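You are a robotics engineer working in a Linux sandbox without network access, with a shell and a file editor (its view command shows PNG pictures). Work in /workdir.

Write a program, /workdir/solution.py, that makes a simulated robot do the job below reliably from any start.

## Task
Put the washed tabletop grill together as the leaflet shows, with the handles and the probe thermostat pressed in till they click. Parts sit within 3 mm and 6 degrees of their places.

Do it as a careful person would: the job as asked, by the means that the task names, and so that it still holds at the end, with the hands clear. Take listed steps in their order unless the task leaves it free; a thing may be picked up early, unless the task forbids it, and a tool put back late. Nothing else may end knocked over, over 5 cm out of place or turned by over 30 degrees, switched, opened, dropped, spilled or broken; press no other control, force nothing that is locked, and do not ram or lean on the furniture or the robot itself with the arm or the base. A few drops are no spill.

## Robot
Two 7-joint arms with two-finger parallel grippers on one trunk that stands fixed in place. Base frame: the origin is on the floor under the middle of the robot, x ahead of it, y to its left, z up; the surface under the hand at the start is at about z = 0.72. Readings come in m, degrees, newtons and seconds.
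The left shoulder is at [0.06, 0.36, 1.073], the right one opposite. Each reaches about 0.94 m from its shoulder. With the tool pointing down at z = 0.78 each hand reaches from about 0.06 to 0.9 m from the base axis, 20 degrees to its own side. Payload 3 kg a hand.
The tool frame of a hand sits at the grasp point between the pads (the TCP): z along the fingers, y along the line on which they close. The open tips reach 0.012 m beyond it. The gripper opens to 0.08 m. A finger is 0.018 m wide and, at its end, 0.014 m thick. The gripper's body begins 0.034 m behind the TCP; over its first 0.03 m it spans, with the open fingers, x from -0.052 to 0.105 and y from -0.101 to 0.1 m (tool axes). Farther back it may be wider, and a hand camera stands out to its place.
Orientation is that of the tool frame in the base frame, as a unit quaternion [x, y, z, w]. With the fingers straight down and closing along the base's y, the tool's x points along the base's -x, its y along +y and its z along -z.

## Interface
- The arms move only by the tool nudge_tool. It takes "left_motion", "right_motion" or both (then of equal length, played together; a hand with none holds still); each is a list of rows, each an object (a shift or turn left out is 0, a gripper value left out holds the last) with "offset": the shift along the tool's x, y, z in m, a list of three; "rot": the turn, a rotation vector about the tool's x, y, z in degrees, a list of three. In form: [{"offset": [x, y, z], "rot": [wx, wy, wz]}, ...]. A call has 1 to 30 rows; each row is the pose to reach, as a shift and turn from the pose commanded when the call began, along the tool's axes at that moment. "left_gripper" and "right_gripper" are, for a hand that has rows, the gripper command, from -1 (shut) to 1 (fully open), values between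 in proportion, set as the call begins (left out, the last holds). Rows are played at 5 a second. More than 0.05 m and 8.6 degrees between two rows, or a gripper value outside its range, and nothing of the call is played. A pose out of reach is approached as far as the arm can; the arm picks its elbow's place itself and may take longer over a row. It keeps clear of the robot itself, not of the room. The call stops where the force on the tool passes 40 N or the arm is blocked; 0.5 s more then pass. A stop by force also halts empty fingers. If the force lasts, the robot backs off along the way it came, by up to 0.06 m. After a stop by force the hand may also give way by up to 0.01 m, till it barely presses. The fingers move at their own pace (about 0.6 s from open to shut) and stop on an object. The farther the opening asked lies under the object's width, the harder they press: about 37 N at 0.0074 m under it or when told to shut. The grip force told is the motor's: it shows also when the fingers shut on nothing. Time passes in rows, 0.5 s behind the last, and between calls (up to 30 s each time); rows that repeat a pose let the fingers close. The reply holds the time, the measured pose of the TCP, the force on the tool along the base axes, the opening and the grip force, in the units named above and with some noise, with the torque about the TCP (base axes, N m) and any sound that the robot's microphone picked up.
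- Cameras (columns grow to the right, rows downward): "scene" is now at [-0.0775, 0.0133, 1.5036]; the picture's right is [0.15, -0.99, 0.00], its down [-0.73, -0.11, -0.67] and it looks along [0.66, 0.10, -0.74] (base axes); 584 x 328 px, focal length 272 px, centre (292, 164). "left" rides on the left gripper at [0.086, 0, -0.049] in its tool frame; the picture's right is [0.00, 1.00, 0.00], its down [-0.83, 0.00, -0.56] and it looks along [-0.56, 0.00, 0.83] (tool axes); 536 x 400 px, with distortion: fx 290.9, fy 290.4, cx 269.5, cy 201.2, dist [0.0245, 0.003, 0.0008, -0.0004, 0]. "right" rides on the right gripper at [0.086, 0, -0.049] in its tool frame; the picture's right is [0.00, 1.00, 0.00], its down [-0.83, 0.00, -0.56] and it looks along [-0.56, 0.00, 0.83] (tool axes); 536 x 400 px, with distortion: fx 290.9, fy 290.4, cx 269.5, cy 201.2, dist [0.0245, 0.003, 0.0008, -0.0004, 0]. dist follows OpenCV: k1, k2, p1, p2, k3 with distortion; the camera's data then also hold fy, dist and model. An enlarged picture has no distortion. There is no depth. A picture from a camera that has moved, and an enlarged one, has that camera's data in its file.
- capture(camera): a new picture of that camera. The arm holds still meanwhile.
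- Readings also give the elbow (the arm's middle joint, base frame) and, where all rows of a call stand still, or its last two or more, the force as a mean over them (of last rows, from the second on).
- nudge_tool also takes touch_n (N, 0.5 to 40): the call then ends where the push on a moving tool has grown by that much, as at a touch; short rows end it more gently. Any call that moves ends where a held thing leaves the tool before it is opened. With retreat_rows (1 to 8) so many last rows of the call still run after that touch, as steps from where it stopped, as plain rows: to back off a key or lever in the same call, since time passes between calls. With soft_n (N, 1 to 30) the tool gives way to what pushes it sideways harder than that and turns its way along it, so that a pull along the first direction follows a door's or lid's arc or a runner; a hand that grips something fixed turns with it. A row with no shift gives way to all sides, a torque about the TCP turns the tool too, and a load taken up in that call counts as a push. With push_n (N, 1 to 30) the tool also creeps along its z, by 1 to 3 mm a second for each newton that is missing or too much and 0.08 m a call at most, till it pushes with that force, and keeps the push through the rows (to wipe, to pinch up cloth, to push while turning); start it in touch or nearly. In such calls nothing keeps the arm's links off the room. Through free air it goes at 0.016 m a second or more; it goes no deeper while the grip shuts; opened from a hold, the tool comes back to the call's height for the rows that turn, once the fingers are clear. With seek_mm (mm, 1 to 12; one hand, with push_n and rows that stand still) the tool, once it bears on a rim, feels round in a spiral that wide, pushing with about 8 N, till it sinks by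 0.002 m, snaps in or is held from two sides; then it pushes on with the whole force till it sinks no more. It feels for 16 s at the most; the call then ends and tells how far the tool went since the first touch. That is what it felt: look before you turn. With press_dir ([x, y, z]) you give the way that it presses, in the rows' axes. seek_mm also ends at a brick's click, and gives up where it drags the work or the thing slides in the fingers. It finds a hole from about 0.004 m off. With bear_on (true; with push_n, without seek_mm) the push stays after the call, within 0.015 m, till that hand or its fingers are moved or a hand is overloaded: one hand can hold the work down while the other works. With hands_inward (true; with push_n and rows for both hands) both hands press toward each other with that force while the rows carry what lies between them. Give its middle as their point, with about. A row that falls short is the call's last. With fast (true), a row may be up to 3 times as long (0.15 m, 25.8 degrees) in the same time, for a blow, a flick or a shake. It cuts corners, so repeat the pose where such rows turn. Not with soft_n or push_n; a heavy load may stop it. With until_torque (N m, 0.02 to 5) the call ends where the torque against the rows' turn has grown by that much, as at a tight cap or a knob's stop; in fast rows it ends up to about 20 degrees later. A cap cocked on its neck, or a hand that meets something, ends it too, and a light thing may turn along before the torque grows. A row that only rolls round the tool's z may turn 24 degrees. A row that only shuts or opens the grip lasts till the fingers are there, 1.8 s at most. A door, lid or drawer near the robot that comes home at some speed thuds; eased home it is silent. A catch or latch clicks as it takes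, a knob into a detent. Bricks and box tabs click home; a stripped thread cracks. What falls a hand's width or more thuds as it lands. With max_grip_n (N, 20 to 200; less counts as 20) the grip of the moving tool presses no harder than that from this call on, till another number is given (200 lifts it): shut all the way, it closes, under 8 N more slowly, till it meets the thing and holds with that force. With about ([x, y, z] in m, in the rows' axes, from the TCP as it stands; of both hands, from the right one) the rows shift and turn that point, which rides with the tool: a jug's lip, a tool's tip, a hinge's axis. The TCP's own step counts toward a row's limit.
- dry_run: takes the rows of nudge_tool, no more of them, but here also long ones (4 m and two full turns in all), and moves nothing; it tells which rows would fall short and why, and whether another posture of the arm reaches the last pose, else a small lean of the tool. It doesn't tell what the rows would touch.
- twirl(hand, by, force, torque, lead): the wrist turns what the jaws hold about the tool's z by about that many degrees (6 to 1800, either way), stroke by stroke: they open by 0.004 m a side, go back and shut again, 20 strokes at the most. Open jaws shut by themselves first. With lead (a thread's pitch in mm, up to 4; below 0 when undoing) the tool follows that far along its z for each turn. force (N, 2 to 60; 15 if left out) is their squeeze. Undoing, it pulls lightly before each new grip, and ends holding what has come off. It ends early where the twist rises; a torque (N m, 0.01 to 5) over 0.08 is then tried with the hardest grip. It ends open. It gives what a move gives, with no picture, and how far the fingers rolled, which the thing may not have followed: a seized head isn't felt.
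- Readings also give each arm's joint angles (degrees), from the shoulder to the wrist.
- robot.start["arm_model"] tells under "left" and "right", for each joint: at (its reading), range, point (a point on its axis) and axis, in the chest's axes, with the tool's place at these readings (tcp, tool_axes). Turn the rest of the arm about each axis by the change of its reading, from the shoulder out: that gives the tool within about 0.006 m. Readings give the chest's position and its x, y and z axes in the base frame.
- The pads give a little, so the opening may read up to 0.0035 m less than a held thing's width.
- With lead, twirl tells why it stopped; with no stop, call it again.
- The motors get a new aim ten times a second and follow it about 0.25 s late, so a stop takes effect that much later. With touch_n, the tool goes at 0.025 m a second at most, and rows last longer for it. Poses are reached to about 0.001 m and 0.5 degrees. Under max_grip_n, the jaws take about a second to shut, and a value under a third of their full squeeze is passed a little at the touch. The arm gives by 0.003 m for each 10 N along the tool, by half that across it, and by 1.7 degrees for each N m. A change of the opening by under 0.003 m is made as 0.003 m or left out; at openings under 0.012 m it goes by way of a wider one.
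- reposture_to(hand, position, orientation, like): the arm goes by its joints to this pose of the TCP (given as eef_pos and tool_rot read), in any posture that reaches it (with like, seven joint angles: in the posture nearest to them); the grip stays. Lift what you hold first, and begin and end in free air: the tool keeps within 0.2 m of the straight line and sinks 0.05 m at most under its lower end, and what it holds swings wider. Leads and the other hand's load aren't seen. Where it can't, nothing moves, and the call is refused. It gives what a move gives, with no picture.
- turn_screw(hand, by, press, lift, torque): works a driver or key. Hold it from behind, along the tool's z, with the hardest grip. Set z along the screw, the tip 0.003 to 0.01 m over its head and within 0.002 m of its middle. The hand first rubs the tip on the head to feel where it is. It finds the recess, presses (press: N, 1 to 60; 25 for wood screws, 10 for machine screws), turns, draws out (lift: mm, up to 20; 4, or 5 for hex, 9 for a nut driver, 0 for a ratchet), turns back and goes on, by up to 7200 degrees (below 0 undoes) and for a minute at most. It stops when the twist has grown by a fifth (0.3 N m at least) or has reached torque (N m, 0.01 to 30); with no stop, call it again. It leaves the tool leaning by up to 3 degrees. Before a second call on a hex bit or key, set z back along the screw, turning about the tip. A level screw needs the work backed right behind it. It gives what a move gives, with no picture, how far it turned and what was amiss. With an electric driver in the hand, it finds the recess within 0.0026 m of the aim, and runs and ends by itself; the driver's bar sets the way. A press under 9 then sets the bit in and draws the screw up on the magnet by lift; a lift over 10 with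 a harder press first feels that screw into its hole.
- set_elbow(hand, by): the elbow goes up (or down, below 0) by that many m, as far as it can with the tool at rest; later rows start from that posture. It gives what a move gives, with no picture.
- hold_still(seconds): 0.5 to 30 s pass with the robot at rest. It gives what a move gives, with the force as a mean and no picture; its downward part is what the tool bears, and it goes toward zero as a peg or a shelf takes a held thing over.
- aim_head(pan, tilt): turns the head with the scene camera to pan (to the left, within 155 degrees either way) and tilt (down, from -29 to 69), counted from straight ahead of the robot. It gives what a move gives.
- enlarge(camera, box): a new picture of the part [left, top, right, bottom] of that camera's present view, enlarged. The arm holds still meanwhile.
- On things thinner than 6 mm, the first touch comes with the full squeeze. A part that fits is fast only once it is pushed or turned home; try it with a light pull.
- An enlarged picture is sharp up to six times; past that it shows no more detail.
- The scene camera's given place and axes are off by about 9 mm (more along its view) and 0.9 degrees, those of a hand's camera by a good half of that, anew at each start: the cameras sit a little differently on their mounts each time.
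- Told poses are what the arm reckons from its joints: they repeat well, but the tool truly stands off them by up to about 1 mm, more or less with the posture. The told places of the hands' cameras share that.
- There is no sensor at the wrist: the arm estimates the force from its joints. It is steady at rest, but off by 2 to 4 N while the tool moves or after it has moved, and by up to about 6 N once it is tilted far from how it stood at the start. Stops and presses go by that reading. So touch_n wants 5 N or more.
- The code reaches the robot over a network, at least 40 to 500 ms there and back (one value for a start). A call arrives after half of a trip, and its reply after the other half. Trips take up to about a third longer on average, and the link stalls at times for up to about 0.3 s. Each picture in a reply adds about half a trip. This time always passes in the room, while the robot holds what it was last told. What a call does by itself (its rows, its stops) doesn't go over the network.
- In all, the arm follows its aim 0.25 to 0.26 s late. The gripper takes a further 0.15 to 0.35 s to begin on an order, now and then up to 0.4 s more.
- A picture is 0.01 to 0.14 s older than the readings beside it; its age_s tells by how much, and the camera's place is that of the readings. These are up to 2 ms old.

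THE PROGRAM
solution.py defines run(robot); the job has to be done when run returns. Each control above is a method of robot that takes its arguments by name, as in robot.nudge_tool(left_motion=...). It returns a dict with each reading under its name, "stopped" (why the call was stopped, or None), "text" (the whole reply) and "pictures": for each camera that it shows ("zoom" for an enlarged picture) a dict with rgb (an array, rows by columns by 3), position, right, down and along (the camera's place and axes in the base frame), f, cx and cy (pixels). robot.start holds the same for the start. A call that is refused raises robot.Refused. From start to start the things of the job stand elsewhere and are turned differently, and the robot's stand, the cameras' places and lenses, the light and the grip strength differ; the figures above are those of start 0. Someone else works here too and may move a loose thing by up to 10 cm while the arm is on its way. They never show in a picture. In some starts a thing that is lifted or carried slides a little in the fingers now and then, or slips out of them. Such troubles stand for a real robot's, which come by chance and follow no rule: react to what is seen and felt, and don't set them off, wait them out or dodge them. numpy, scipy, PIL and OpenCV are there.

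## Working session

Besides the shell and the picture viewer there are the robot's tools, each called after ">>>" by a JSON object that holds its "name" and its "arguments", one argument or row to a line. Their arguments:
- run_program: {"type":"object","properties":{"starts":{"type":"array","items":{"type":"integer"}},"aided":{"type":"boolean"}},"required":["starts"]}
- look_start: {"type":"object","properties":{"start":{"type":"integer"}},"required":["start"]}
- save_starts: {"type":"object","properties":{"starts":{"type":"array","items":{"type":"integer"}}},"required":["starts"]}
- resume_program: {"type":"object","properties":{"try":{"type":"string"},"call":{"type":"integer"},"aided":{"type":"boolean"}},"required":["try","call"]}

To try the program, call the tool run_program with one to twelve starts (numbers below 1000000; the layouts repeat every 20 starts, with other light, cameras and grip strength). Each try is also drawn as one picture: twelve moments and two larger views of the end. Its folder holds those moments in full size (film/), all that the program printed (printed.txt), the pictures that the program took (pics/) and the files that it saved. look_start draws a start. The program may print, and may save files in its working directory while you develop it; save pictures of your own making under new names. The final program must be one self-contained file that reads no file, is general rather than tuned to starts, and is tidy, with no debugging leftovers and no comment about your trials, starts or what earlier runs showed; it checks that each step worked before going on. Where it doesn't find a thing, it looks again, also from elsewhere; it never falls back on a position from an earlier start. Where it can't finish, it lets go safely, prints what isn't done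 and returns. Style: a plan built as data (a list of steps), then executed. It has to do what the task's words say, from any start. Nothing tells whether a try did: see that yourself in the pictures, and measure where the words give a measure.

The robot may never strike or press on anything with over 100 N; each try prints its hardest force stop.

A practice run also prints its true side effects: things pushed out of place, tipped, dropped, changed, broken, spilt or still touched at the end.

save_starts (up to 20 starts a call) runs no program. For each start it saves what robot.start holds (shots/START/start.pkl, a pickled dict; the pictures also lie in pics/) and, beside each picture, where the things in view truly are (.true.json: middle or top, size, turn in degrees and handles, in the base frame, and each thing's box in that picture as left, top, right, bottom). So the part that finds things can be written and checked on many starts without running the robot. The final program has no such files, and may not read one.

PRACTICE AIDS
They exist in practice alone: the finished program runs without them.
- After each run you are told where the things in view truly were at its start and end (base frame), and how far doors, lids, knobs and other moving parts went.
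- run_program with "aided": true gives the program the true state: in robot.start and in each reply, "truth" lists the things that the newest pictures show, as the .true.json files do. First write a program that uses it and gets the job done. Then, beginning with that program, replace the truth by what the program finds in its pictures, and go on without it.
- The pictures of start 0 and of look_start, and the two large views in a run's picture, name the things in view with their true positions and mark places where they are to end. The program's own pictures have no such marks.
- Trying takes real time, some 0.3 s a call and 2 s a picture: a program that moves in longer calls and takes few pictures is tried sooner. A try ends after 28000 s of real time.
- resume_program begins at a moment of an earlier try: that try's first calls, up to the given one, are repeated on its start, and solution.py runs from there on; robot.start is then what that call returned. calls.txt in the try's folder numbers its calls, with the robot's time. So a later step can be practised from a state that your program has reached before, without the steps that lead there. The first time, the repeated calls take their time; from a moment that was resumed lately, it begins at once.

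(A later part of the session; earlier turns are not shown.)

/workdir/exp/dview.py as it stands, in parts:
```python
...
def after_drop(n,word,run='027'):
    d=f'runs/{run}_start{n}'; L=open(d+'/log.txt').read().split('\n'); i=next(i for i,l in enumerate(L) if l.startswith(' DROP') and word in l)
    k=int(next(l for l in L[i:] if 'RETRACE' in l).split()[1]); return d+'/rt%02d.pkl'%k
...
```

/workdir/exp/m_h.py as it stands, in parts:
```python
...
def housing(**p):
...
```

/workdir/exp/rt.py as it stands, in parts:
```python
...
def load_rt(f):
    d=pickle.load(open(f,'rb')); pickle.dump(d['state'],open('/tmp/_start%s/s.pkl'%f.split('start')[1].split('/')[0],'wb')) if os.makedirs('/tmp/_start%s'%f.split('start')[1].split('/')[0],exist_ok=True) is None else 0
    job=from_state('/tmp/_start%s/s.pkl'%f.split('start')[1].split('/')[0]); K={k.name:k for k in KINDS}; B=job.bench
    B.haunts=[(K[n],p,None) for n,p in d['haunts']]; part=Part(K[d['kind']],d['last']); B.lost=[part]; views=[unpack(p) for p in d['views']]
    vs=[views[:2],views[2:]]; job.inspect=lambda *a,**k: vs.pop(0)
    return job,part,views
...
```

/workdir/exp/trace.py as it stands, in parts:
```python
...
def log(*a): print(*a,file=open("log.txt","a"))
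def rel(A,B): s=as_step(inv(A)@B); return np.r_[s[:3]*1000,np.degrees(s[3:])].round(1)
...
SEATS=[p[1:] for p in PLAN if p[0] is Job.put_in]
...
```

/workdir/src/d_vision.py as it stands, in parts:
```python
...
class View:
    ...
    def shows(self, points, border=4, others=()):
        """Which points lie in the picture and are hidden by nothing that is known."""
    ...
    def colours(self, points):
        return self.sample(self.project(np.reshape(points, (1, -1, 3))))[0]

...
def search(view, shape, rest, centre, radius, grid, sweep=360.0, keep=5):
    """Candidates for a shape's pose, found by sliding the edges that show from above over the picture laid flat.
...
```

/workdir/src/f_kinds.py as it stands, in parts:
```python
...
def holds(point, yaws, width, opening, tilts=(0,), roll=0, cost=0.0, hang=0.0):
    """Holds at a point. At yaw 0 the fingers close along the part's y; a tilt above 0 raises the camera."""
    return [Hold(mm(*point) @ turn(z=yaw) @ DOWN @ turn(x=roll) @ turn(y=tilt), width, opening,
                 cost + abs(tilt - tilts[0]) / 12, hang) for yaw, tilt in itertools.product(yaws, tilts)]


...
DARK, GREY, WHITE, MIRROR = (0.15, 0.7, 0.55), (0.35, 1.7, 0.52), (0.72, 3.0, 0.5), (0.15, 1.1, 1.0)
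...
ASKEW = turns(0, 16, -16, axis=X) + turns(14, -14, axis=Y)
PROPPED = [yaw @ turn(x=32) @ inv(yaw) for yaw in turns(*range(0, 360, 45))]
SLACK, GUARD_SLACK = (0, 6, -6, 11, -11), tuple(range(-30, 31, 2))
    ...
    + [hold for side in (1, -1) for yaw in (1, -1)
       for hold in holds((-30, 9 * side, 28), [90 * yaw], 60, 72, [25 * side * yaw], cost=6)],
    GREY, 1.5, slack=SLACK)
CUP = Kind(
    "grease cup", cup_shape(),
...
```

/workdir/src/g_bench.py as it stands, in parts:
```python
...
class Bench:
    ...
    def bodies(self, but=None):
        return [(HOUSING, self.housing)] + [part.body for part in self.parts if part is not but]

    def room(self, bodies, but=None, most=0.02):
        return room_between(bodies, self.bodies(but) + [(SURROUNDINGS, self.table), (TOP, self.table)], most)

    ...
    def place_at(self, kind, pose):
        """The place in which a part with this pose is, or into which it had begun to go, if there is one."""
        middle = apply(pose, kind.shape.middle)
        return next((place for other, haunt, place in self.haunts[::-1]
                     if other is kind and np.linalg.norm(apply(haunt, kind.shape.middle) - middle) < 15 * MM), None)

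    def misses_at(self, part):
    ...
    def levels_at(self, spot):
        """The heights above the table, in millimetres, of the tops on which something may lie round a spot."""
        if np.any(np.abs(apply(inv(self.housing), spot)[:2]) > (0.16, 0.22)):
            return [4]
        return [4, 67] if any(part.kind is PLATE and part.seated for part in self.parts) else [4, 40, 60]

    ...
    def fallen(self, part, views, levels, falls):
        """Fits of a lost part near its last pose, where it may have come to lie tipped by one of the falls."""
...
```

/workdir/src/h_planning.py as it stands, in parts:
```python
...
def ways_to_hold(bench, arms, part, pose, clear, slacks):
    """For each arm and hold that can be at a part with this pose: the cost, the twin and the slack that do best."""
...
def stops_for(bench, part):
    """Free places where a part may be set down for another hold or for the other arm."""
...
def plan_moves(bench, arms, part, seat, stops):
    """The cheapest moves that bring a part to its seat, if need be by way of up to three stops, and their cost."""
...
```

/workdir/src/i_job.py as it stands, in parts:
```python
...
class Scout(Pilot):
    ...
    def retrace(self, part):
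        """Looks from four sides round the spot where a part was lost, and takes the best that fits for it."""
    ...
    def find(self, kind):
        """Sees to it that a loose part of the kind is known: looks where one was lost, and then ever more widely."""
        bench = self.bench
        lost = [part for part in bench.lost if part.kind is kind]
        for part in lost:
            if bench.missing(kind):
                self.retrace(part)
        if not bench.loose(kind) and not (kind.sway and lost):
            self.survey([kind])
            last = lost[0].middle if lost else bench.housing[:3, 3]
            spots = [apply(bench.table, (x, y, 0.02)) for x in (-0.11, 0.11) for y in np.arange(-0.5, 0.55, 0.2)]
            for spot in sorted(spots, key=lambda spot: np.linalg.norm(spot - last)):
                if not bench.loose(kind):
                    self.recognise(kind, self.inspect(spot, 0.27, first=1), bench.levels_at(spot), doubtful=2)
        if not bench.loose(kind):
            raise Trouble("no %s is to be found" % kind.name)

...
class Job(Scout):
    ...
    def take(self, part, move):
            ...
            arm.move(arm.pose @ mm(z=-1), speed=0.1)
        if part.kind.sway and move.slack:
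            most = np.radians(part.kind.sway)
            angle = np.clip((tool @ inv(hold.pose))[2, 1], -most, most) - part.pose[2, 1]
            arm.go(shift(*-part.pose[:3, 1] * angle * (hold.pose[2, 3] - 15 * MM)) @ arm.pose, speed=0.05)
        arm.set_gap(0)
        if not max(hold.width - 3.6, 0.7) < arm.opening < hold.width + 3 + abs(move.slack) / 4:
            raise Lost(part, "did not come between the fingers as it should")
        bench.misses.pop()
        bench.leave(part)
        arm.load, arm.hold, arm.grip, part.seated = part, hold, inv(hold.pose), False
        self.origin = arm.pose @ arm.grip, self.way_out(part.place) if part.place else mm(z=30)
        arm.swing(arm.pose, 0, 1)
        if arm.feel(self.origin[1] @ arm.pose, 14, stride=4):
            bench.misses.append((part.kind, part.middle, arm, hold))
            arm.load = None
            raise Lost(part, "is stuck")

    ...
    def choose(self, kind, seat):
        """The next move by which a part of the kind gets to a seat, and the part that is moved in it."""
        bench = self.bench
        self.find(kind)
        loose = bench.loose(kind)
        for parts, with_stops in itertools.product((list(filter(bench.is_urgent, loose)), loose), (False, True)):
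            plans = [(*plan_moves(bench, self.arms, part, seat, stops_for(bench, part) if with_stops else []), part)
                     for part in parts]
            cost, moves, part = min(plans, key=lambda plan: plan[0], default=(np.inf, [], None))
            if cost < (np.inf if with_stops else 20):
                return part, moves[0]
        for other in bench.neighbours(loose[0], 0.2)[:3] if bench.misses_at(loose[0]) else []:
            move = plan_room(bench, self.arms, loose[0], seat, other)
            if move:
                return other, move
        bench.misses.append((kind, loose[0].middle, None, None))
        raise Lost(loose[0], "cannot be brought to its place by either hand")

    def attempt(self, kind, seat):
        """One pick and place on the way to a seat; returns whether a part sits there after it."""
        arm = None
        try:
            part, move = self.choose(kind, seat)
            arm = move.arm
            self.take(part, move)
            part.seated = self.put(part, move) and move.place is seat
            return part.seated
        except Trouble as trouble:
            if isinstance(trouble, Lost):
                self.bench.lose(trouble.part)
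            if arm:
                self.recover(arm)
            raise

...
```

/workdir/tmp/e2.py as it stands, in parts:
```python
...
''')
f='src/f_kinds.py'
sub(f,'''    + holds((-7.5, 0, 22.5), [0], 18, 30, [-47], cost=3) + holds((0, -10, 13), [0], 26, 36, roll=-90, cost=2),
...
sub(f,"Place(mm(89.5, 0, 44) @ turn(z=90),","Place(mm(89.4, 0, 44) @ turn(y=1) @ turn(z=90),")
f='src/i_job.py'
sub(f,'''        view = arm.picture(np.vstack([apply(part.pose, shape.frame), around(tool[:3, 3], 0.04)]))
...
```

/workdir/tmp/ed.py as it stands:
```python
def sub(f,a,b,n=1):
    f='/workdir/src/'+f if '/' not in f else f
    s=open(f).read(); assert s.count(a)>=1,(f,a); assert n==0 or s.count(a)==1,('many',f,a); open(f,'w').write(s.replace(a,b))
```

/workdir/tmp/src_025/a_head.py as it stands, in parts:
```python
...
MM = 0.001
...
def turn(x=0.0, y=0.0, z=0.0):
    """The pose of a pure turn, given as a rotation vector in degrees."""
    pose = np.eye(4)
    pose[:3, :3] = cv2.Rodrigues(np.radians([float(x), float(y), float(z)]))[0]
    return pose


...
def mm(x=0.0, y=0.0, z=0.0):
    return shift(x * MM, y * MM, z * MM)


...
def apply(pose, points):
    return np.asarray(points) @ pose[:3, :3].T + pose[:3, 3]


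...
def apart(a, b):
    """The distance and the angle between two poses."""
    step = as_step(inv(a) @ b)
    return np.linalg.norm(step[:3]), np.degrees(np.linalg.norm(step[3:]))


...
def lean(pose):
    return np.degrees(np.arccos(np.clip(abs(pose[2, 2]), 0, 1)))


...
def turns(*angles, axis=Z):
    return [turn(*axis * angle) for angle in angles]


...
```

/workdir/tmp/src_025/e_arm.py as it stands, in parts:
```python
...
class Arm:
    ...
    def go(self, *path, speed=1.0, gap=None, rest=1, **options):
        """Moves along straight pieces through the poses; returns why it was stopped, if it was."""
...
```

View /workdir/tmp/a.png

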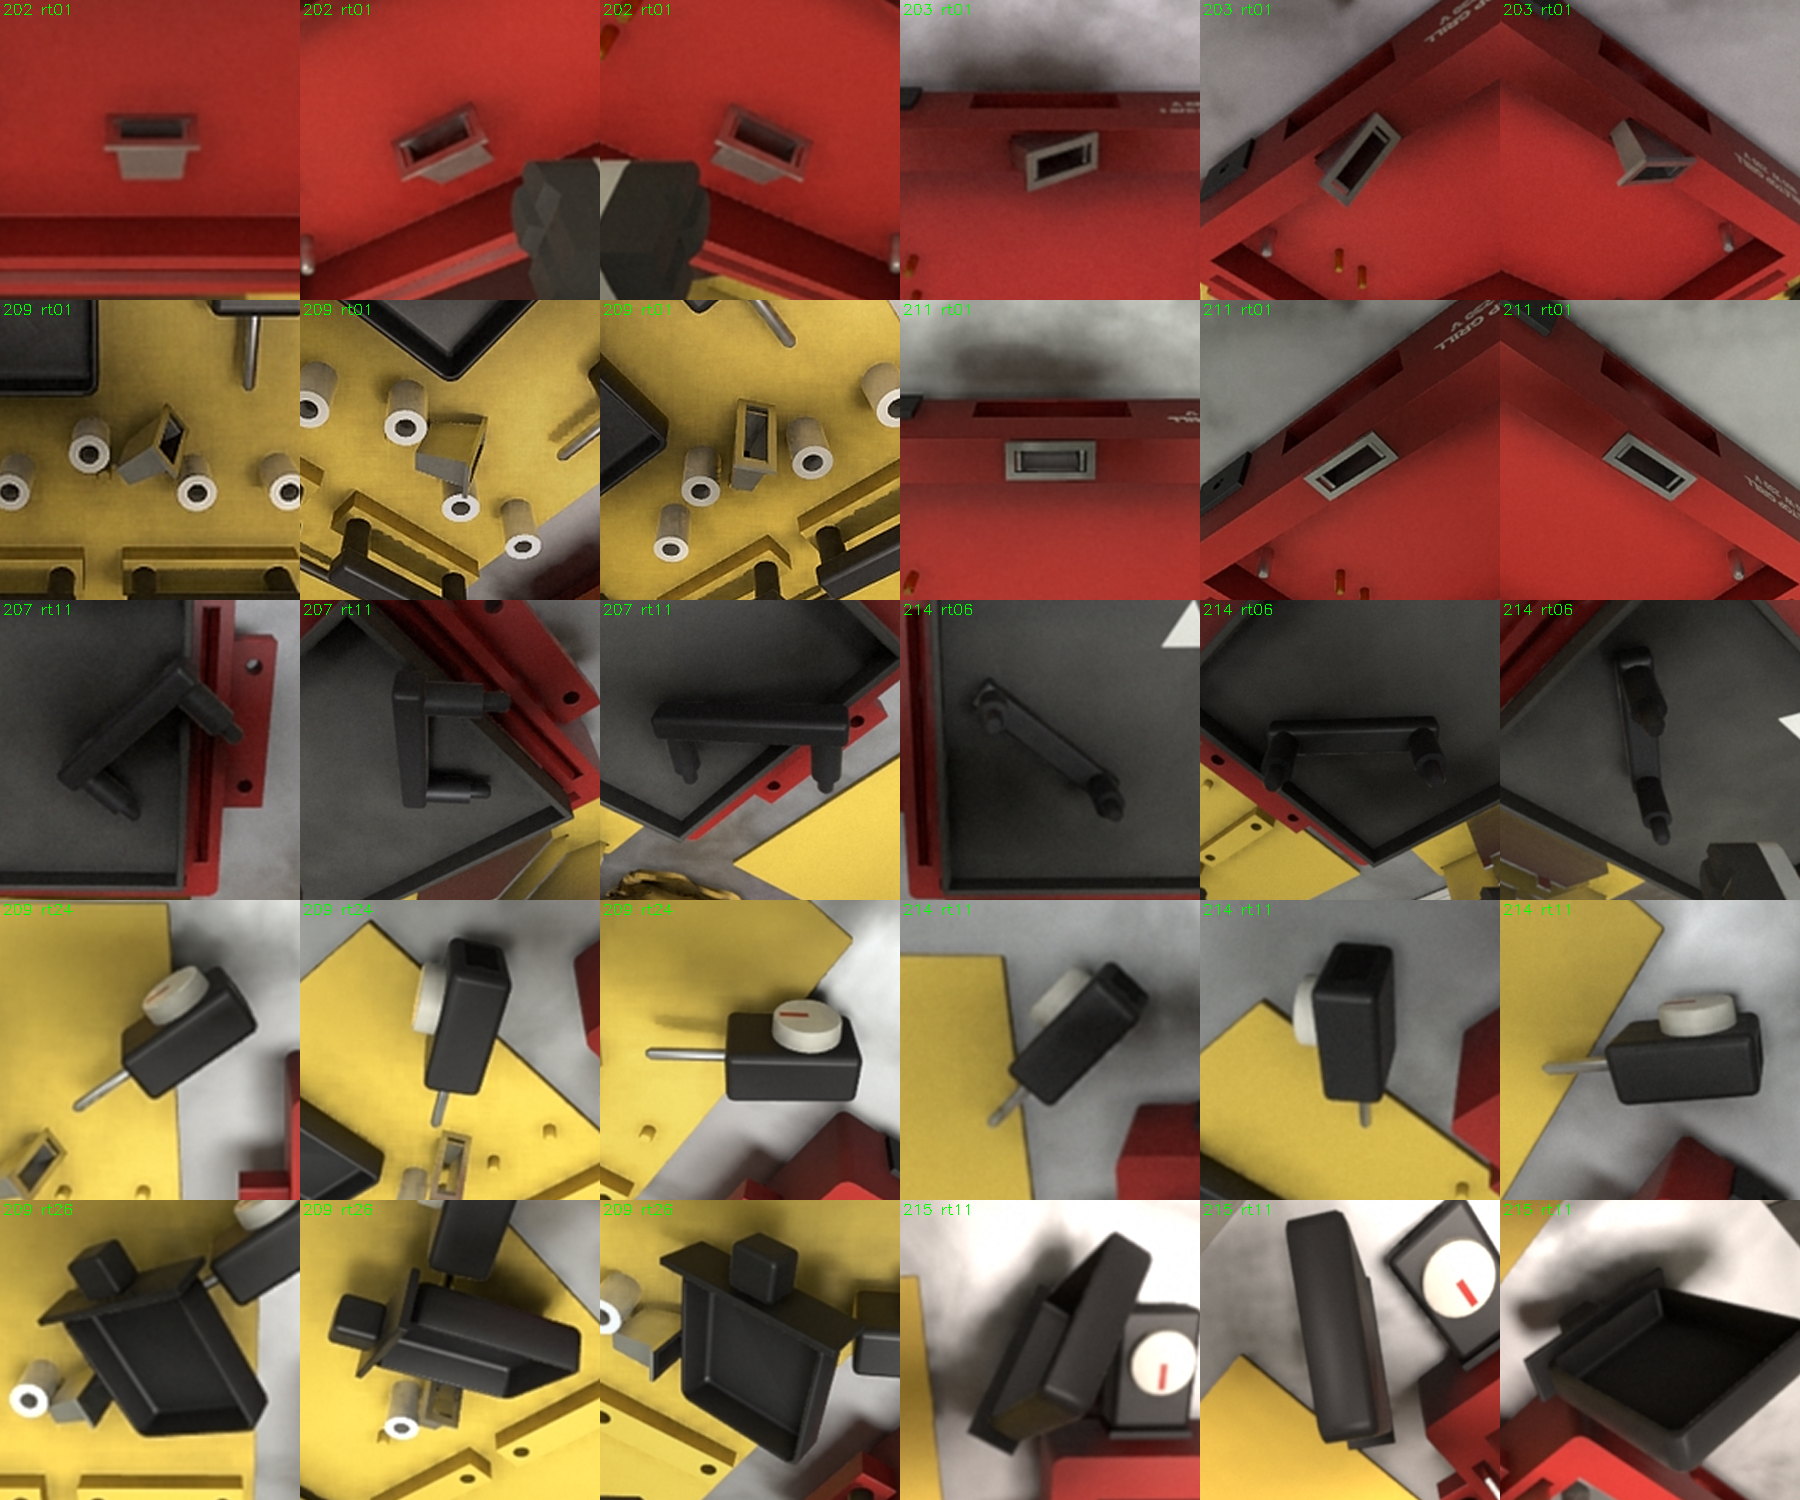

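```bash
cd /workdir && sed -n 724,734p runs/027_start209/log.txt | sed -E 's/  +/ /g; s/\[ /[/g' | cut -c1-200; ls runs/027_start209/trouble06*; grep -n "def finger_shape" -A14 src/c_parts.py; grep -n "^SURROUNDINGS\|^PALM\|^TOP\|^STAND" -B12 src/c_parts.py | sed -n 1,60p | cut -c1-150
```

```text
 #661 t1652 l go<feel<take n9 {'touch_n': 5} err [0.7 0.3 -0.3 -0.1 -0.1 -0.1] F [0.5 0.3 1.1] gap 16.8 q [17 42 -4 110 -44 2 -38] 
 #662 t1654 l go<take<take n4 err [-0.2 -0.3 -0.2 0. 0. 0. ] F [1.5 0.1 -0.1] gap 16.8 q 
 #663 t1656 l set_gap<take<take n4 g0 err [-0.1 -0.6 0.4 0.8 0. -0. ] F [-1.1 -0.2 1.6] gap 2.5 q 
 #664 t1658 l go<feel<take n10 {'touch_n': 14} err [0.1 -0.5 0.2 -0.2 0.1 0. ] F [1. -0.6 -6.9] gap 1.5 q [14 37 0 113 -43 5 -40] 
 #665 t1660 l go<move<travel n4 err [0.2 0.2 0.1 -0.3 -0. 0.1] F [2.2 0.4 -5.6] gap 1.5 q 
 #666 t1664 l go<move<travel n18 err [-33. -53.5 -34.9 -4.2 -9.8 22.9] F [2.1 -1.7 8.4] gap 1.5 q [4 14 3 127 -9 29 -9] stopped in row 15 (left hand): the force on the tool passed its limit at 46 N (t
 TROUBLE Trouble('the left hand could not go on (stopped in row 15 (left hand): the force on the tool passed its limit at 46 N (the readings are from after the stop); the commanded pose is now the mea
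 #668 t1669 l go<move<travel n14 err [0.8 -6.9 6.7 1.1 0.3 -0.3] F [0.9 1. 0.4] gap 1.4 q [9 31 7 116 -38 11 -46] 
 #669 t1670 l go<move<travel n4 err [0.1 1.1 -1.5 -0.1 0. 0.3] F [2.7 -0.1 3.8] gap 1.5 q 
 #670 t1672 l go<feel<put_back n6 {'touch_n': 6} err [-1.1 -0.8 0.3 -0.2 0.2 -0.1] F [0.2 0. 3.9] gap 1.3 q 
 #671 t1676 l go<feel<put_back n17 {'touch_n': 7} err [0.2 4. -9. 0.1 0.1 -0.2] F [1.8 0.6 0.8] gap 1.0 q [16 40 -2 112 -43 3 -39] stopped in row 14 (left hand): TOUCH 
runs/027_start209/trouble0643.jpg
runs/027_start209/trouble0667.jpg
165:def finger_shape(gap):
166-    """Both fingers in the tool's frame, at an opening in whole millimetres."""
167-    s = Shape(3)
168-    for side in (1, -1):
169-        near = gap / 2
170-        s.block((-9, 9), sorted((near * side, (near + 14) * side)), (-7, 12))
171-        s.prism([(-10.5, (near + y) * side, z) for y, z in ((1, -7), (15, -7), (28, -34), (6, -34))], (21, 0, 0))
172-    return s
173-
174-
175-def palm_shape():
176-    """The gripper's body, the box on its one side, the camera on its stalk, and the wrist."""
177-    s = Shape()
178-    s.prism([(-20, -101, -33.5), (20, -101, -33.5), (33, -101, -110), (-33, -101, -110)], (0, 202, 0))
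179-    s.block((-53, -20), (-18, 18), (-88, -44.5))
211-    """The outline of the black pads of the open hand, as its own camera sees them."""
212-    s = Shape(1, painted=True)
213-    for side in (1, -1):
214-        near, far = (OPEN / 2 + 2.5) * side, (OPEN / 2 + 8.28) * side
215-        s.line((9.46, near, 8.52), (9.46, far - 0.7 * side, 8.52), bright=Z)
216-        s.line((9.46, far, 7.5), (9.46, far, -5.27), bright=side * Y)
217-        s.line((8.5, far, -5.27), (-9.46, far, -5.27), bright=side * Y)
218-        s.line((-9.46, near, -5.27), (-9.46, far - side, -5.27), bright=-X)
219-    return s
220-
221-
222-HOUSING, PADS, PALM = housing_shape(), pad_shape(), palm_shape()
223:SURROUNDINGS, STAND, TOP = surroundings_shape(), stand_shape(), top_shape()
```

View /workdir/runs/027_start209/trouble0666.jpg

```text
The path /workdir/runs/027_start209/trouble0666.jpg does not exist. Please provide a valid path.
```

View /workdir/runs/027_start209/trouble0667.jpg

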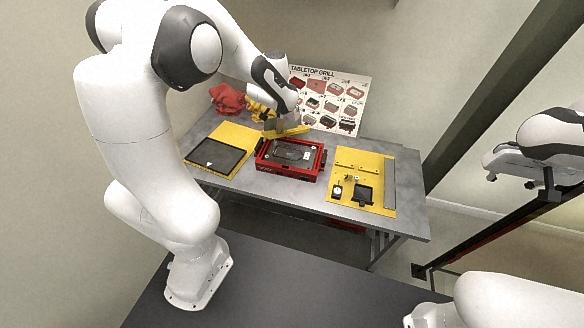

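```bash
cd /workdir && python3 - <<'E'
import glob,re,numpy as np
from scipy.spatial.transform import Rotation as R
rows=[]
for f in sorted(glob.glob('runs/02[1-7]*/log.txt')):
    L=open(f).read().split('\n')
    for i,l in enumerate(L):
        m=re.match(r' TAKE (sloped|long) splash guard (\w+) hold (\d+) slack (-?\d+) at \[([^\]]*)\]',l)
        if not m: continue
        p=np.array(m[5].split(),float); lean=np.degrees(np.arccos(R.from_rotvec(p[3:],degrees=True).as_matrix()[2,2]))
        seg=[]
        for x in L[i+1:i+16]:
            if x.startswith((' TAKE',' TROUBLE')): break
            seg.append(x)
        k=next((k for k,x in enumerate(seg) if "'touch_n': 14" in x),None)
        if k is None: continue
        F=lambda x:np.array(re.search(r'F \[([^\]]*)\]',x)[1].split(),float)
        pre=next(x for x in seg[:k][::-1] if 'go<' in x); gap=lambda x:float(re.search(r'gap ([\d.]+)',x)[1])
        rows.append((abs(int(m[4])),m[1],int(m[3]),round(lean),round(F(seg[k])[2]-F(pre)[2],1),gap(seg[k-1]),gap(seg[k]),f[5:-8],int(p[0])))
for lo,hi in((0,0),(2,4),(6,8),(10,12)):
    for n in('sloped','long'):
        v=[r[4] for r in rows if lo<=r[0]<=hi and r[1]==n]
        if v: print(lo,hi,n,len(v),np.percentile(v,[0,10,50,90]).round(1))
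for r in sorted(rows):
    if r[0]>=12 or r[4]<-5.5: print(*r)
E
```

```text
0 0 sloped 90 [-4.7 -3.6 -2.1 -0.6]
0 0 long 59 [-5.8 -4.6 -2.7 -1.1]
2 4 sloped 76 [-4.6 -2.7 -1.7 -0.3]
2 4 long 10 [-4.8 -4.5 -2.2 -1.1]
6 8 sloped 7 [-3.2 -3.1 -2.  -1.5]
6 8 long 17 [-5.6 -3.7 -2.5 -1.5]
10 12 long 2 [-3.4 -3.3 -2.7 -2.1]
0 long 0 4 -5.8 1.8 1.8 026_start133 198
8 long 2 5 -5.6 1.9 1.9 025_start114 200
12 long 2 4 -3.4 1.8 1.6 023_start91 198
22 sloped 26 4 -6.8 2.5 1.5 027_start209 144
24 long 3 6 -3.8 1.9 1.7 027_start211 202
```

```bash
cd /workdir && cat > exp/dwhy.py <<'E'
from exp.dview import *
for a in sys.argv[1:]:
    n,word,*p=a.split(','); job,part,views=load_rt(after_drop(n,word)); B=job.bench; K=part.kind; c=apply(B.housing,np.array(p,float)*MM); levels=B.levels_at(part.middle)
    pl=B.plausible; B.plausible=lambda k,pose,v: np.linalg.norm((apply(pose,k.shape.middle)-c)[:2])<.02
    for nm,falls in(('falls',K.falls),('prop',[t@r for t in PROPPED for r in K.rests])):
        fs=B.fallen(part,views,levels,falls)
        if not fs: print(n,word,nm,'nothing'); continue
        f=max(fs); cols=[]
        for v in views:
            q=apply(f.pose,K.shape.filling); q=q[v.shows(q,others=B.bodies())]
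            if len(q): cols+=list(v.colours(q)/v.usual)
        col=np.median(cols,0)
        print(n,word,nm,'%.2f a%.2f e%.0f'%(f.score,f.all_round,np.linalg.norm(apply(f.pose,K.shape.middle)-c)/MM),rel(B.housing,f.pose),'plaus',pl(K,f.pose,views),'tone %.2f %.2f'%(col.mean(),np.ptp(col)/max(col.max(),.5)),'room %.1f'%(B.room([(K.shape,mm(z=3)@f.pose)])/MM),flush=True)
E
(OMP_NUM_THREADS=1 ./py exp/dwhy.py 202,chute,33,0,45 203,chute,-90,1,66 209,chute,-32,-279,22 > tmp/w1.txt 2>&1 &) ; OMP_NUM_THREADS=1 ./py exp/dwhy.py 207,handle,-4,101,86 214,handle,-5,-65,93; sleep 20; cat tmp/w1.txt; grep -n "def chute_shape" -A16 src/c_parts.py; grep -n "def thermostat_shape" -A16 src/c_parts.py
```

```text
207 handle falls 0.50 a0.41 e1 [ 11.4 117.6  86.3  88.  -25.7 -43.1] plaus True tone 0.29 0.03 room 4.7
207 handle prop 0.39 a0.30 e38 [ 24.8 120.5  51.   73.  -55.2  -6.1] plaus False tone 0.30 0.01 room -12.5
214 handle falls 0.53 a0.39 e34 [  -3.9  -64.3   36.7   -0.6    2.1 -127.8] plaus True tone 0.40 0.01 room -1.1
214 handle prop 0.46 a0.34 e34 [ -14.2  -54.2   38.9   -9.3   27.9 -124.1] plaus True tone 0.40 0.02 room -1.9
202 chute falls nothing
202 chute prop nothing
203 chute falls 0.83 a0.71 e2 [ -89.3   -8.    55.    -0.7  -52.9 -171.8] plaus False tone 0.50 0.26 room -10.7
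29:def chute_shape():
30-    s = Shape(1.5)
31-    s.block((-9, 9), (-20, 20), (24, 26))
32-    s.block((-5.1, 5.1), (-13, 13), (0, 24))
33-    s.rectangle((-9, 9), (-20, 20), 26, inside=1)
34-    s.rectangle((-5.3, 5.3), (-16.3, 16.3), 26, inside=-1)
35-    s.rectangle((-9, 9), (-20, 20), 24)
36-    s.rectangle((-5.1, 5.1), (-13, 13), 0)
37-    for i, j in itertools.product((1, -1), repeat=2):
38-        s.line((5.1 * i, 13 * j, 0), (7 * i, 15 * j, 24))
39-    return s
40-
41-
42-def reflector_shape():
43-    s = Shape(3)
44-    s.block((-70, 70), (-110, 110), (0, 1.5))
45-    s.box((-1.5, 1.5), (-19.8, 19.8), (1.5, 18.8))
136:def thermostat_shape():
137-    s = Shape(2)
138-    s.box((-59.7, 0), (-19.8, 19.8), (0, 28), rounding=4.6, glare=-1)
139-    s.rod((0, 0, 14), (33, 0, 14), 5)
140-    s.rod((-35.8, 0, 28), (-35.8, 0, 35.6), 30.3, glare=1)
141-    s.circle((-35.8, 0, 36.1), 29.8, inside=1, mark=1)
142-    s.rectangle((-35.8, -23.4), (-1.7, 1.7), 36.3, inside=-1, mark=1)
143-    return s
144-
145-
146-def cup_shape():
147-    s = Shape(2)
148-    s.block((-27, 48.4), (-35.3, 35.3), (0.8, 2.7))
149-    s.box((-31.4, -27.6), (-43.7, 43.7), (0, 26), rounding=0.8, glare=-1)
150-    s.box((-51.8, -29), (-10.8, 10.8), (15.5, 22.1), rounding=3, glare=-1, mark=1)
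151-    s.line((49.8, -30, 19.5), (49.8, 30, 19.5), radius=0.5, faces=(X, Z), glare=-1)
152-    s.line((48.3, -30, 4), (48.3, 30, 4), radius=2, faces=(X, -Z), glare=-1)
```

```bash
cd /workdir && cat tmp/w1.txt; python3 - <<'E'
exec(open('/workdir/tmp/ed.py').read())
sub('g_bench.py','''        middle = apply(pose, kind.shape.middle)
        return next((place for other, haunt, place in self.haunts[::-1]
                     if other is kind and np.linalg.norm(apply(haunt, kind.shape.middle) - middle) < 15 * MM), None)
''','''        for other, haunt, place in self.haunts[::-1]:
            off = apply(pose, kind.shape.middle) - apply(haunt, kind.shape.middle)
            if other is kind and np.linalg.norm(off - Z * np.clip(off[2], 0, 8 * MM)) < 15 * MM:
                return place
        return None

    def has_fallen_into(self, part, seat):
        """Whether a loose part lies as it should in a seat into which it is meant to fall."""
        offs = [apart(part.pose @ twin, self.housing @ seat.pose) for twin in part.kind.twins]
        return part.place is seat and seat.drop > 5 and any(off < 2 * MM and angle < 4 for off, angle in offs)
''')
sub('i_job.py','''        arm = None
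        try:
            part, move = self.choose(kind, seat)
''','''        self.find(kind)
        for part in self.bench.loose(kind):
            if self.bench.has_fallen_into(part, seat):
                part.seated = True
                return True
        arm = None
        try:
            part, move = self.choose(kind, seat)
''')
sub('i_job.py','''        bench = self.bench
        self.find(kind)
        loose = bench.loose(kind)
''','''        bench, loose = self.bench, self.bench.loose(kind)
''')
sub('i_job.py','''        bench.misses.pop()
''','''        if abs(move.slack) > 12 > lean(part.pose):
            arm.go(arm.pose @ turn(x=-move.slack / 2), speed=0.1)       # twisted that far, it would jam in its slot
        bench.misses.pop()
''')
sub('f_kinds.py','''       for hold in holds((-30, 9 * side, 28), [90 * yaw], 60, 72, [25 * side * yaw], cost=6)],
    GREY, 1.5, slack=SLACK)''','''       for hold in holds((-30, 9 * side, 28), [90 * yaw], 60, 72, [25 * side * yaw], cost=6)
       + holds((-30, 19 * side, 14), [90 * yaw], 60, 72, [90 * side * yaw], cost=6)],
    GREY, 1.5, falls=ASKEW + turns(90, -90, axis=X), slack=SLACK)''')
E
cat > exp/dtry.py <<'E'
from exp.dview import *
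for a in sys.argv[1:]:
    n,word,*p=a.split(','); job,part,views=load_rt(after_drop(n,word)); B=job.bench; K=part.kind; k=len(B.parts); vs=[views[:2],views[2:4]]; job.inspect=lambda *a,**k: vs.pop(0) if vs else views[-2:]
    seat=next(q for kk,q in SEATS if kk is K); B.haunts.append((K,B.housing@seat.pose,seat))
    job.retrace(part)
    if len(B.parts)==k: print(n,word,'none'); continue
    q=B.parts[-1]; print(n,word,rel(B.housing,q.pose),'lean %.0f'%lean(q.pose),'fallen in',B.has_fallen_into(q,seat))
    print('  ways',[(a.name[0],K.holds.index(h),round(v[0],1)) for (a,h),v in ways_to_hold(B,job.arms,q,q.pose,(0,0,40),K.slack).items()])
    c,ms=plan_moves(B,job.arms,q,seat,stops_for(B,q)); print('  ',round(c,1),[(m.arm.name,K.holds.index(m.hold),m.slack,rel(np.eye(4),m.place.pose)) for m in ms],flush=True)
E
(OMP_NUM_THREADS=1 ./py exp/dtry.py 203,chute 211,chute > tmp/w1.txt 2>&1 &) ; OMP_NUM_THREADS=1 ./py exp/dtry.py 209,thermostat 214,thermostat; cat tmp/w1.txt
```

```text
202 chute falls nothing
202 chute prop nothing
203 chute falls 0.83 a0.71 e2 [ -89.3   -8.    55.    -0.7  -52.9 -171.8] plaus False tone 0.50 0.26 room -10.7
209 thermostat [ -92.2 -204.5   27.8   72.5  -47.5  -40.3] lean 84 fallen in False
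  ways [('r', 9, 0.0), ('r', 11, np.float64(1.3)), ('l', 9, 0.1), ('l', 10, 0.3), ('l', 11, np.float64(1.6))]
   15.1 [('left', 10, 0, array([  96.4, -334.2,    4.1,   -0. ,   -0. ,   -1.2])), ('right', 1, 0, array([-104.,  -88.,   10.,    0.,    0.,    0.]))]
214 thermostat [-107.2 -172.1   19.6   81.   -35.9  -33.6] lean 87 fallen in False
  ways [('r', 9, 0.0), ('l', 9, 0.0), ('l', 10, np.float64(1.9))]
   17.6 [('left', 10, 0, array([-40.2, 327.4,   6.1,   0. ,  -0. , -90. ])), ('left', 1, 0, array([-104.,  -88.,   10.,    0.,    0.,    0.]))]
203 chute [-89.3  -8.4  55.7 -35.9   0.2  -0.2] lean 36 fallen in False
  ways [('r', 0, np.float64(3.7)), ('r', 2, np.float64(0.9)), ('r', 4, np.float64(0.1))203 chute prop 0.83 a0.71 e2 [ -89.4   -8.    55.1   -1.2  -53.1 -171.9] plaus False tone 0.50 0.25 room -10.5
209 chute falls 0.54 a0.48 e7 [ -19.7 -287.5   23.8  -79.7   55.5  120.1] plaus False tone 0.70 0.53 room -2.7
  -0.9  38.4  -0.   -0.1   0.4] lean 0 fallen in True
  ways [('r', 0, np.float64(1.9)), ('r', 1, np.float64(1.9)), ('r', 2, np.float64(2.0)), ('r', 3, np.float64(2.0)), ('l', 0, np.float64(1.9)), ('l', 1, np.float64(1.9)), ('l', 2, np.float64(1.9)), ('l', 3, np.float64(1.9))]
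   6.5 [('left', 0, 0, array([-89.,   0.,  38.,   0.,   0.,   0.]))]
```

```bash
cd /workdir && wc -l src/*.py && awk 'length>120 {print FILENAME": "FNR}' src/*.py; cat mk; ls tmp | head -50; diff -r tmp/src_025 src | head -400
```

```text
   112 src/a_head.py
   150 src/b_shape.py
   225 src/c_parts.py
   291 src/d_vision.py
   289 src/e_arm.py
   116 src/f_kinds.py
   228 src/g_bench.py
   118 src/h_planning.py
   626 src/i_job.py
    40 src/j_plan.py
  2195 total
#!/bin/bash
# ./mk [extra.py...]  -> traced build;  R=runs/dir:step ./mk -> resume build
cd /workdir; cat src/[a-y]_*.py exp/trace.py "$@" > solution.py
if [ -n "$R" ]; then python3 - <<'P' >> solution.py
import os,pickle,base64,re,sys
d,step=os.environ['R'].split(':'); st=pickle.load(open('%s/state%02d.pkl'%(d,int(step)),'rb')); st['step']=int(step)
st['call']=int(re.search(r'^STEP %s .* call (\d+)'%step,open(d+'/log.txt').read(),re.M).group(1)); print('call',st['call'],file=sys.stderr)
print('RESUME=%r'%base64.b64encode(pickle.dumps(st)).decode())
P
fi
M005L.npy
a.png
a.txt
a1.py
a2.py
a3.py
a4.py
all0.png
all1.png
b.jpg
b.png
b.txt
b1.py
b2.py
b3.py
b4.py
b5.py
b6.py
b7.py
e1.py
e2.py
ed.py
f.txt
fd3_new.txt
fd3_old.txt
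m.png
m1.py
m2.png
m3.pkl
m30.png
m34.png
mc.out
mc1.txt
mc14.txt
mc2.txt
o1.txt
p1.py
p2.py
p3.py
p4.py
p5.py
p6.py
p7.py
p8.py
p9.py
ph2.py
plan.txt
prof
r.py
red.pkl
diff -r tmp/src_025/d_vision.py src/d_vision.py
123a124,126
>     def __lt__(self, other):
>         return self.score < other.score
> 
176c179
<     best = max((other for other in fits if other.marked > 15), key=lambda other: other.score, default=found)
---
>     best = max((other for other in fits if other.marked > 15), default=found)
diff -r tmp/src_025/f_kinds.py src/f_kinds.py
40c40
<     faint: float = 0.0                                          # how much less its edges may score on a grey table
---
>     faint: float = 0.0                                          # how much less than others its edges may score
47a48
> PROPPED = [yaw @ turn(x=32) @ inv(yaw) for yaw in turns(*range(0, 360, 45))]
106,107c107,109
<        for hold in holds((-30, 9 * side, 28), [90 * yaw], 60, 72, [25 * side * yaw], cost=6)],
<     GREY, 1.5, slack=SLACK)
---
>        for hold in holds((-30, 9 * side, 28), [90 * yaw], 60, 72, [25 * side * yaw], cost=6)
>        + holds((-30, 19 * side, 14), [90 * yaw], 60, 72, [90 * side * yaw], cost=6)],
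>     GREY, 1.5, falls=ASKEW + turns(90, -90, axis=X), slack=SLACK)
112c114
<     DARK, 2.0)
---
>     DARK, 2.0, faint=0.08)
diff -r tmp/src_025/g_bench.py src/g_bench.py
142,144c142,151
<         middle = apply(pose, kind.shape.middle)
<         return next((place for other, haunt, place in self.haunts[::-1]
<                      if other is kind and np.linalg.norm(apply(haunt, kind.shape.middle) - middle) < 15 * MM), None)
---
>         for other, haunt, place in self.haunts[::-1]:
>             off = apply(pose, kind.shape.middle) - apply(haunt, kind.shape.middle)
>             if other is kind and np.linalg.norm(off - Z * np.clip(off[2], 0, 8 * MM)) < 15 * MM:
>                 return place
>         return None
> 
>     def has_fallen_into(self, part, seat):
>         """Whether a loose part lies as it should in a seat into which it is meant to fall."""
>         offs = [apart(part.pose @ twin, self.housing @ seat.pose) for twin in part.kind.twins]
>         return part.place is seat and seat.drop > 5 and any(off < 2 * MM and angle < 4 for off, angle in offs)
192,193c199,200
<     def fallen(self, part, views, levels):
<         """Fits of a lost part near its last pose, where it may have come to lie askew or to lean on something."""
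---
>     def fallen(self, part, views, levels, falls):
>         """Fits of a lost part near its last pose, where it may have come to lie tipped by one of the falls."""
196c203
<         for view, fall, level in itertools.product(views[0 if kind.sway else -2:], kind.falls, levels):
---
>         for view, fall, level in itertools.product(views[0 if kind.sway else -2:], falls, levels + [20]):
203c210
<         return [self.polish(kind, found.pose, views) for found in sorted(fits, key=lambda found: -found.score)[:12]]
---
>         return [self.polish(kind, found.pose, views) for found in sorted(fits, reverse=True)[:12]]
206,207c213,219
<         doubt = spread(1, 1, 1, 3, 3, 2, upright_at(kind.shape, pose))
<         return self.discount(kind, fit(kind.shape, pose, views, doubt, self.bodies()))
---
>         """Fits a kind's shape again and again, for as long as that does good."""
>         fits = [Fit(pose, -1.0)]
>         while len(fits) < 2 or fits[-1].score > fits[-2].score + 0.02:
>             pose, free = fits[-1].pose, 1 if len(fits) < 2 or kind.sway else 2.5
>             doubt = spread(free, free, free, 3, 3, 2, upright_at(kind.shape, pose))
>             fits.append(self.discount(kind, fit(kind.shape, pose, views, doubt, self.bodies())))
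>         return max(fits)
diff -r tmp/src_025/i_job.py src/i_job.py
61c61
<     return max(fits, key=lambda found: found.score, default=Fit(near))
---
>     return max(fits, default=Fit(near))
155c155
<         found = fit(HOUSING, max(sightings, key=lambda found: found.score).pose, [view], spread(6, 6, 6, 1, 1, 1))
---
>         found = fit(HOUSING, max(sightings).pose, [view], spread(6, 6, 6, 1, 1, 1))
172c172
<         for found in sorted(fits, key=lambda found: -found.score):
---
>         for found in sorted(fits, reverse=True):
202a203,205
>         def likeliest(fits):
>             return max((each for each in fits if bench.plausible(kind, each.pose, views)), default=Fit(part.pose))
> 
205c208,209
<         views = self.inspect(spot, 0.3) + self.inspect(spot, max(0.22, 0.9 * kind.shape.size), first=3)
---
>         views = self.inspect(spot, 0.3, first=part.sought)
>         views += self.inspect(spot, max(0.22, 0.9 * kind.shape.size), first=3 + part.sought)
211,213c215,216
<         fits = [found for found in fits if found.views > 1 and bench.plausible(kind, found.pose, views)]
<         if not any(found.score > 0.8 for found in fits):
<             fits += bench.fallen(part, views, levels + [20])
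---
>         found = likeliest(each for each in fits if each.views > 1)
>         if found.score <= 0.8:
215,217c218,219
<             fits += [bench.polish(kind, found.pose, views) for found in resting if found.score > 0.5]
<         fits = [found for found in fits if bench.plausible(kind, found.pose, views)]
<         found = max(fits, key=lambda found: found.score, default=Fit(part.pose))
---
>             fits = [bench.polish(kind, each.pose, views) for each in resting if each.score > 0.5]
>             found = max(found, likeliest(bench.fallen(part, views, levels, kind.falls) + fits))
219c221,224
<             found = max(found, bench.discount(kind, self.examine(kind, found.pose)), key=lambda found: found.score)
---
>             found = max(found, bench.discount(kind, self.examine(kind, found.pose)))
>         if found.score < 0.68 and not kind.sway:
>             propped = [tilt @ rest for tilt in PROPPED for rest in kind.rests]
>             found = max(found, likeliest(bench.fallen(part, views, levels, propped)))
318a324,325
>         if abs(move.slack) > 12 > lean(part.pose):
>             arm.go(arm.pose @ turn(x=-move.slack / 2), speed=0.1)       # twisted that far, it would jam in its slot
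464c471
<                 found = max(found, self.examine(part.kind, first.pose, part), key=lambda found: found.score)
---
>                 found = max(found, self.examine(part.kind, first.pose, part))
507,509c514
<         bench = self.bench
<         self.find(kind)
<         loose = bench.loose(kind)
---
>         bench, loose = self.bench, self.bench.loose(kind)
524a530,534
>         self.find(kind)
>         for part in self.bench.loose(kind):
>             if self.bench.has_fallen_into(part, seat):
>                 part.seated = True
>                 return True
```

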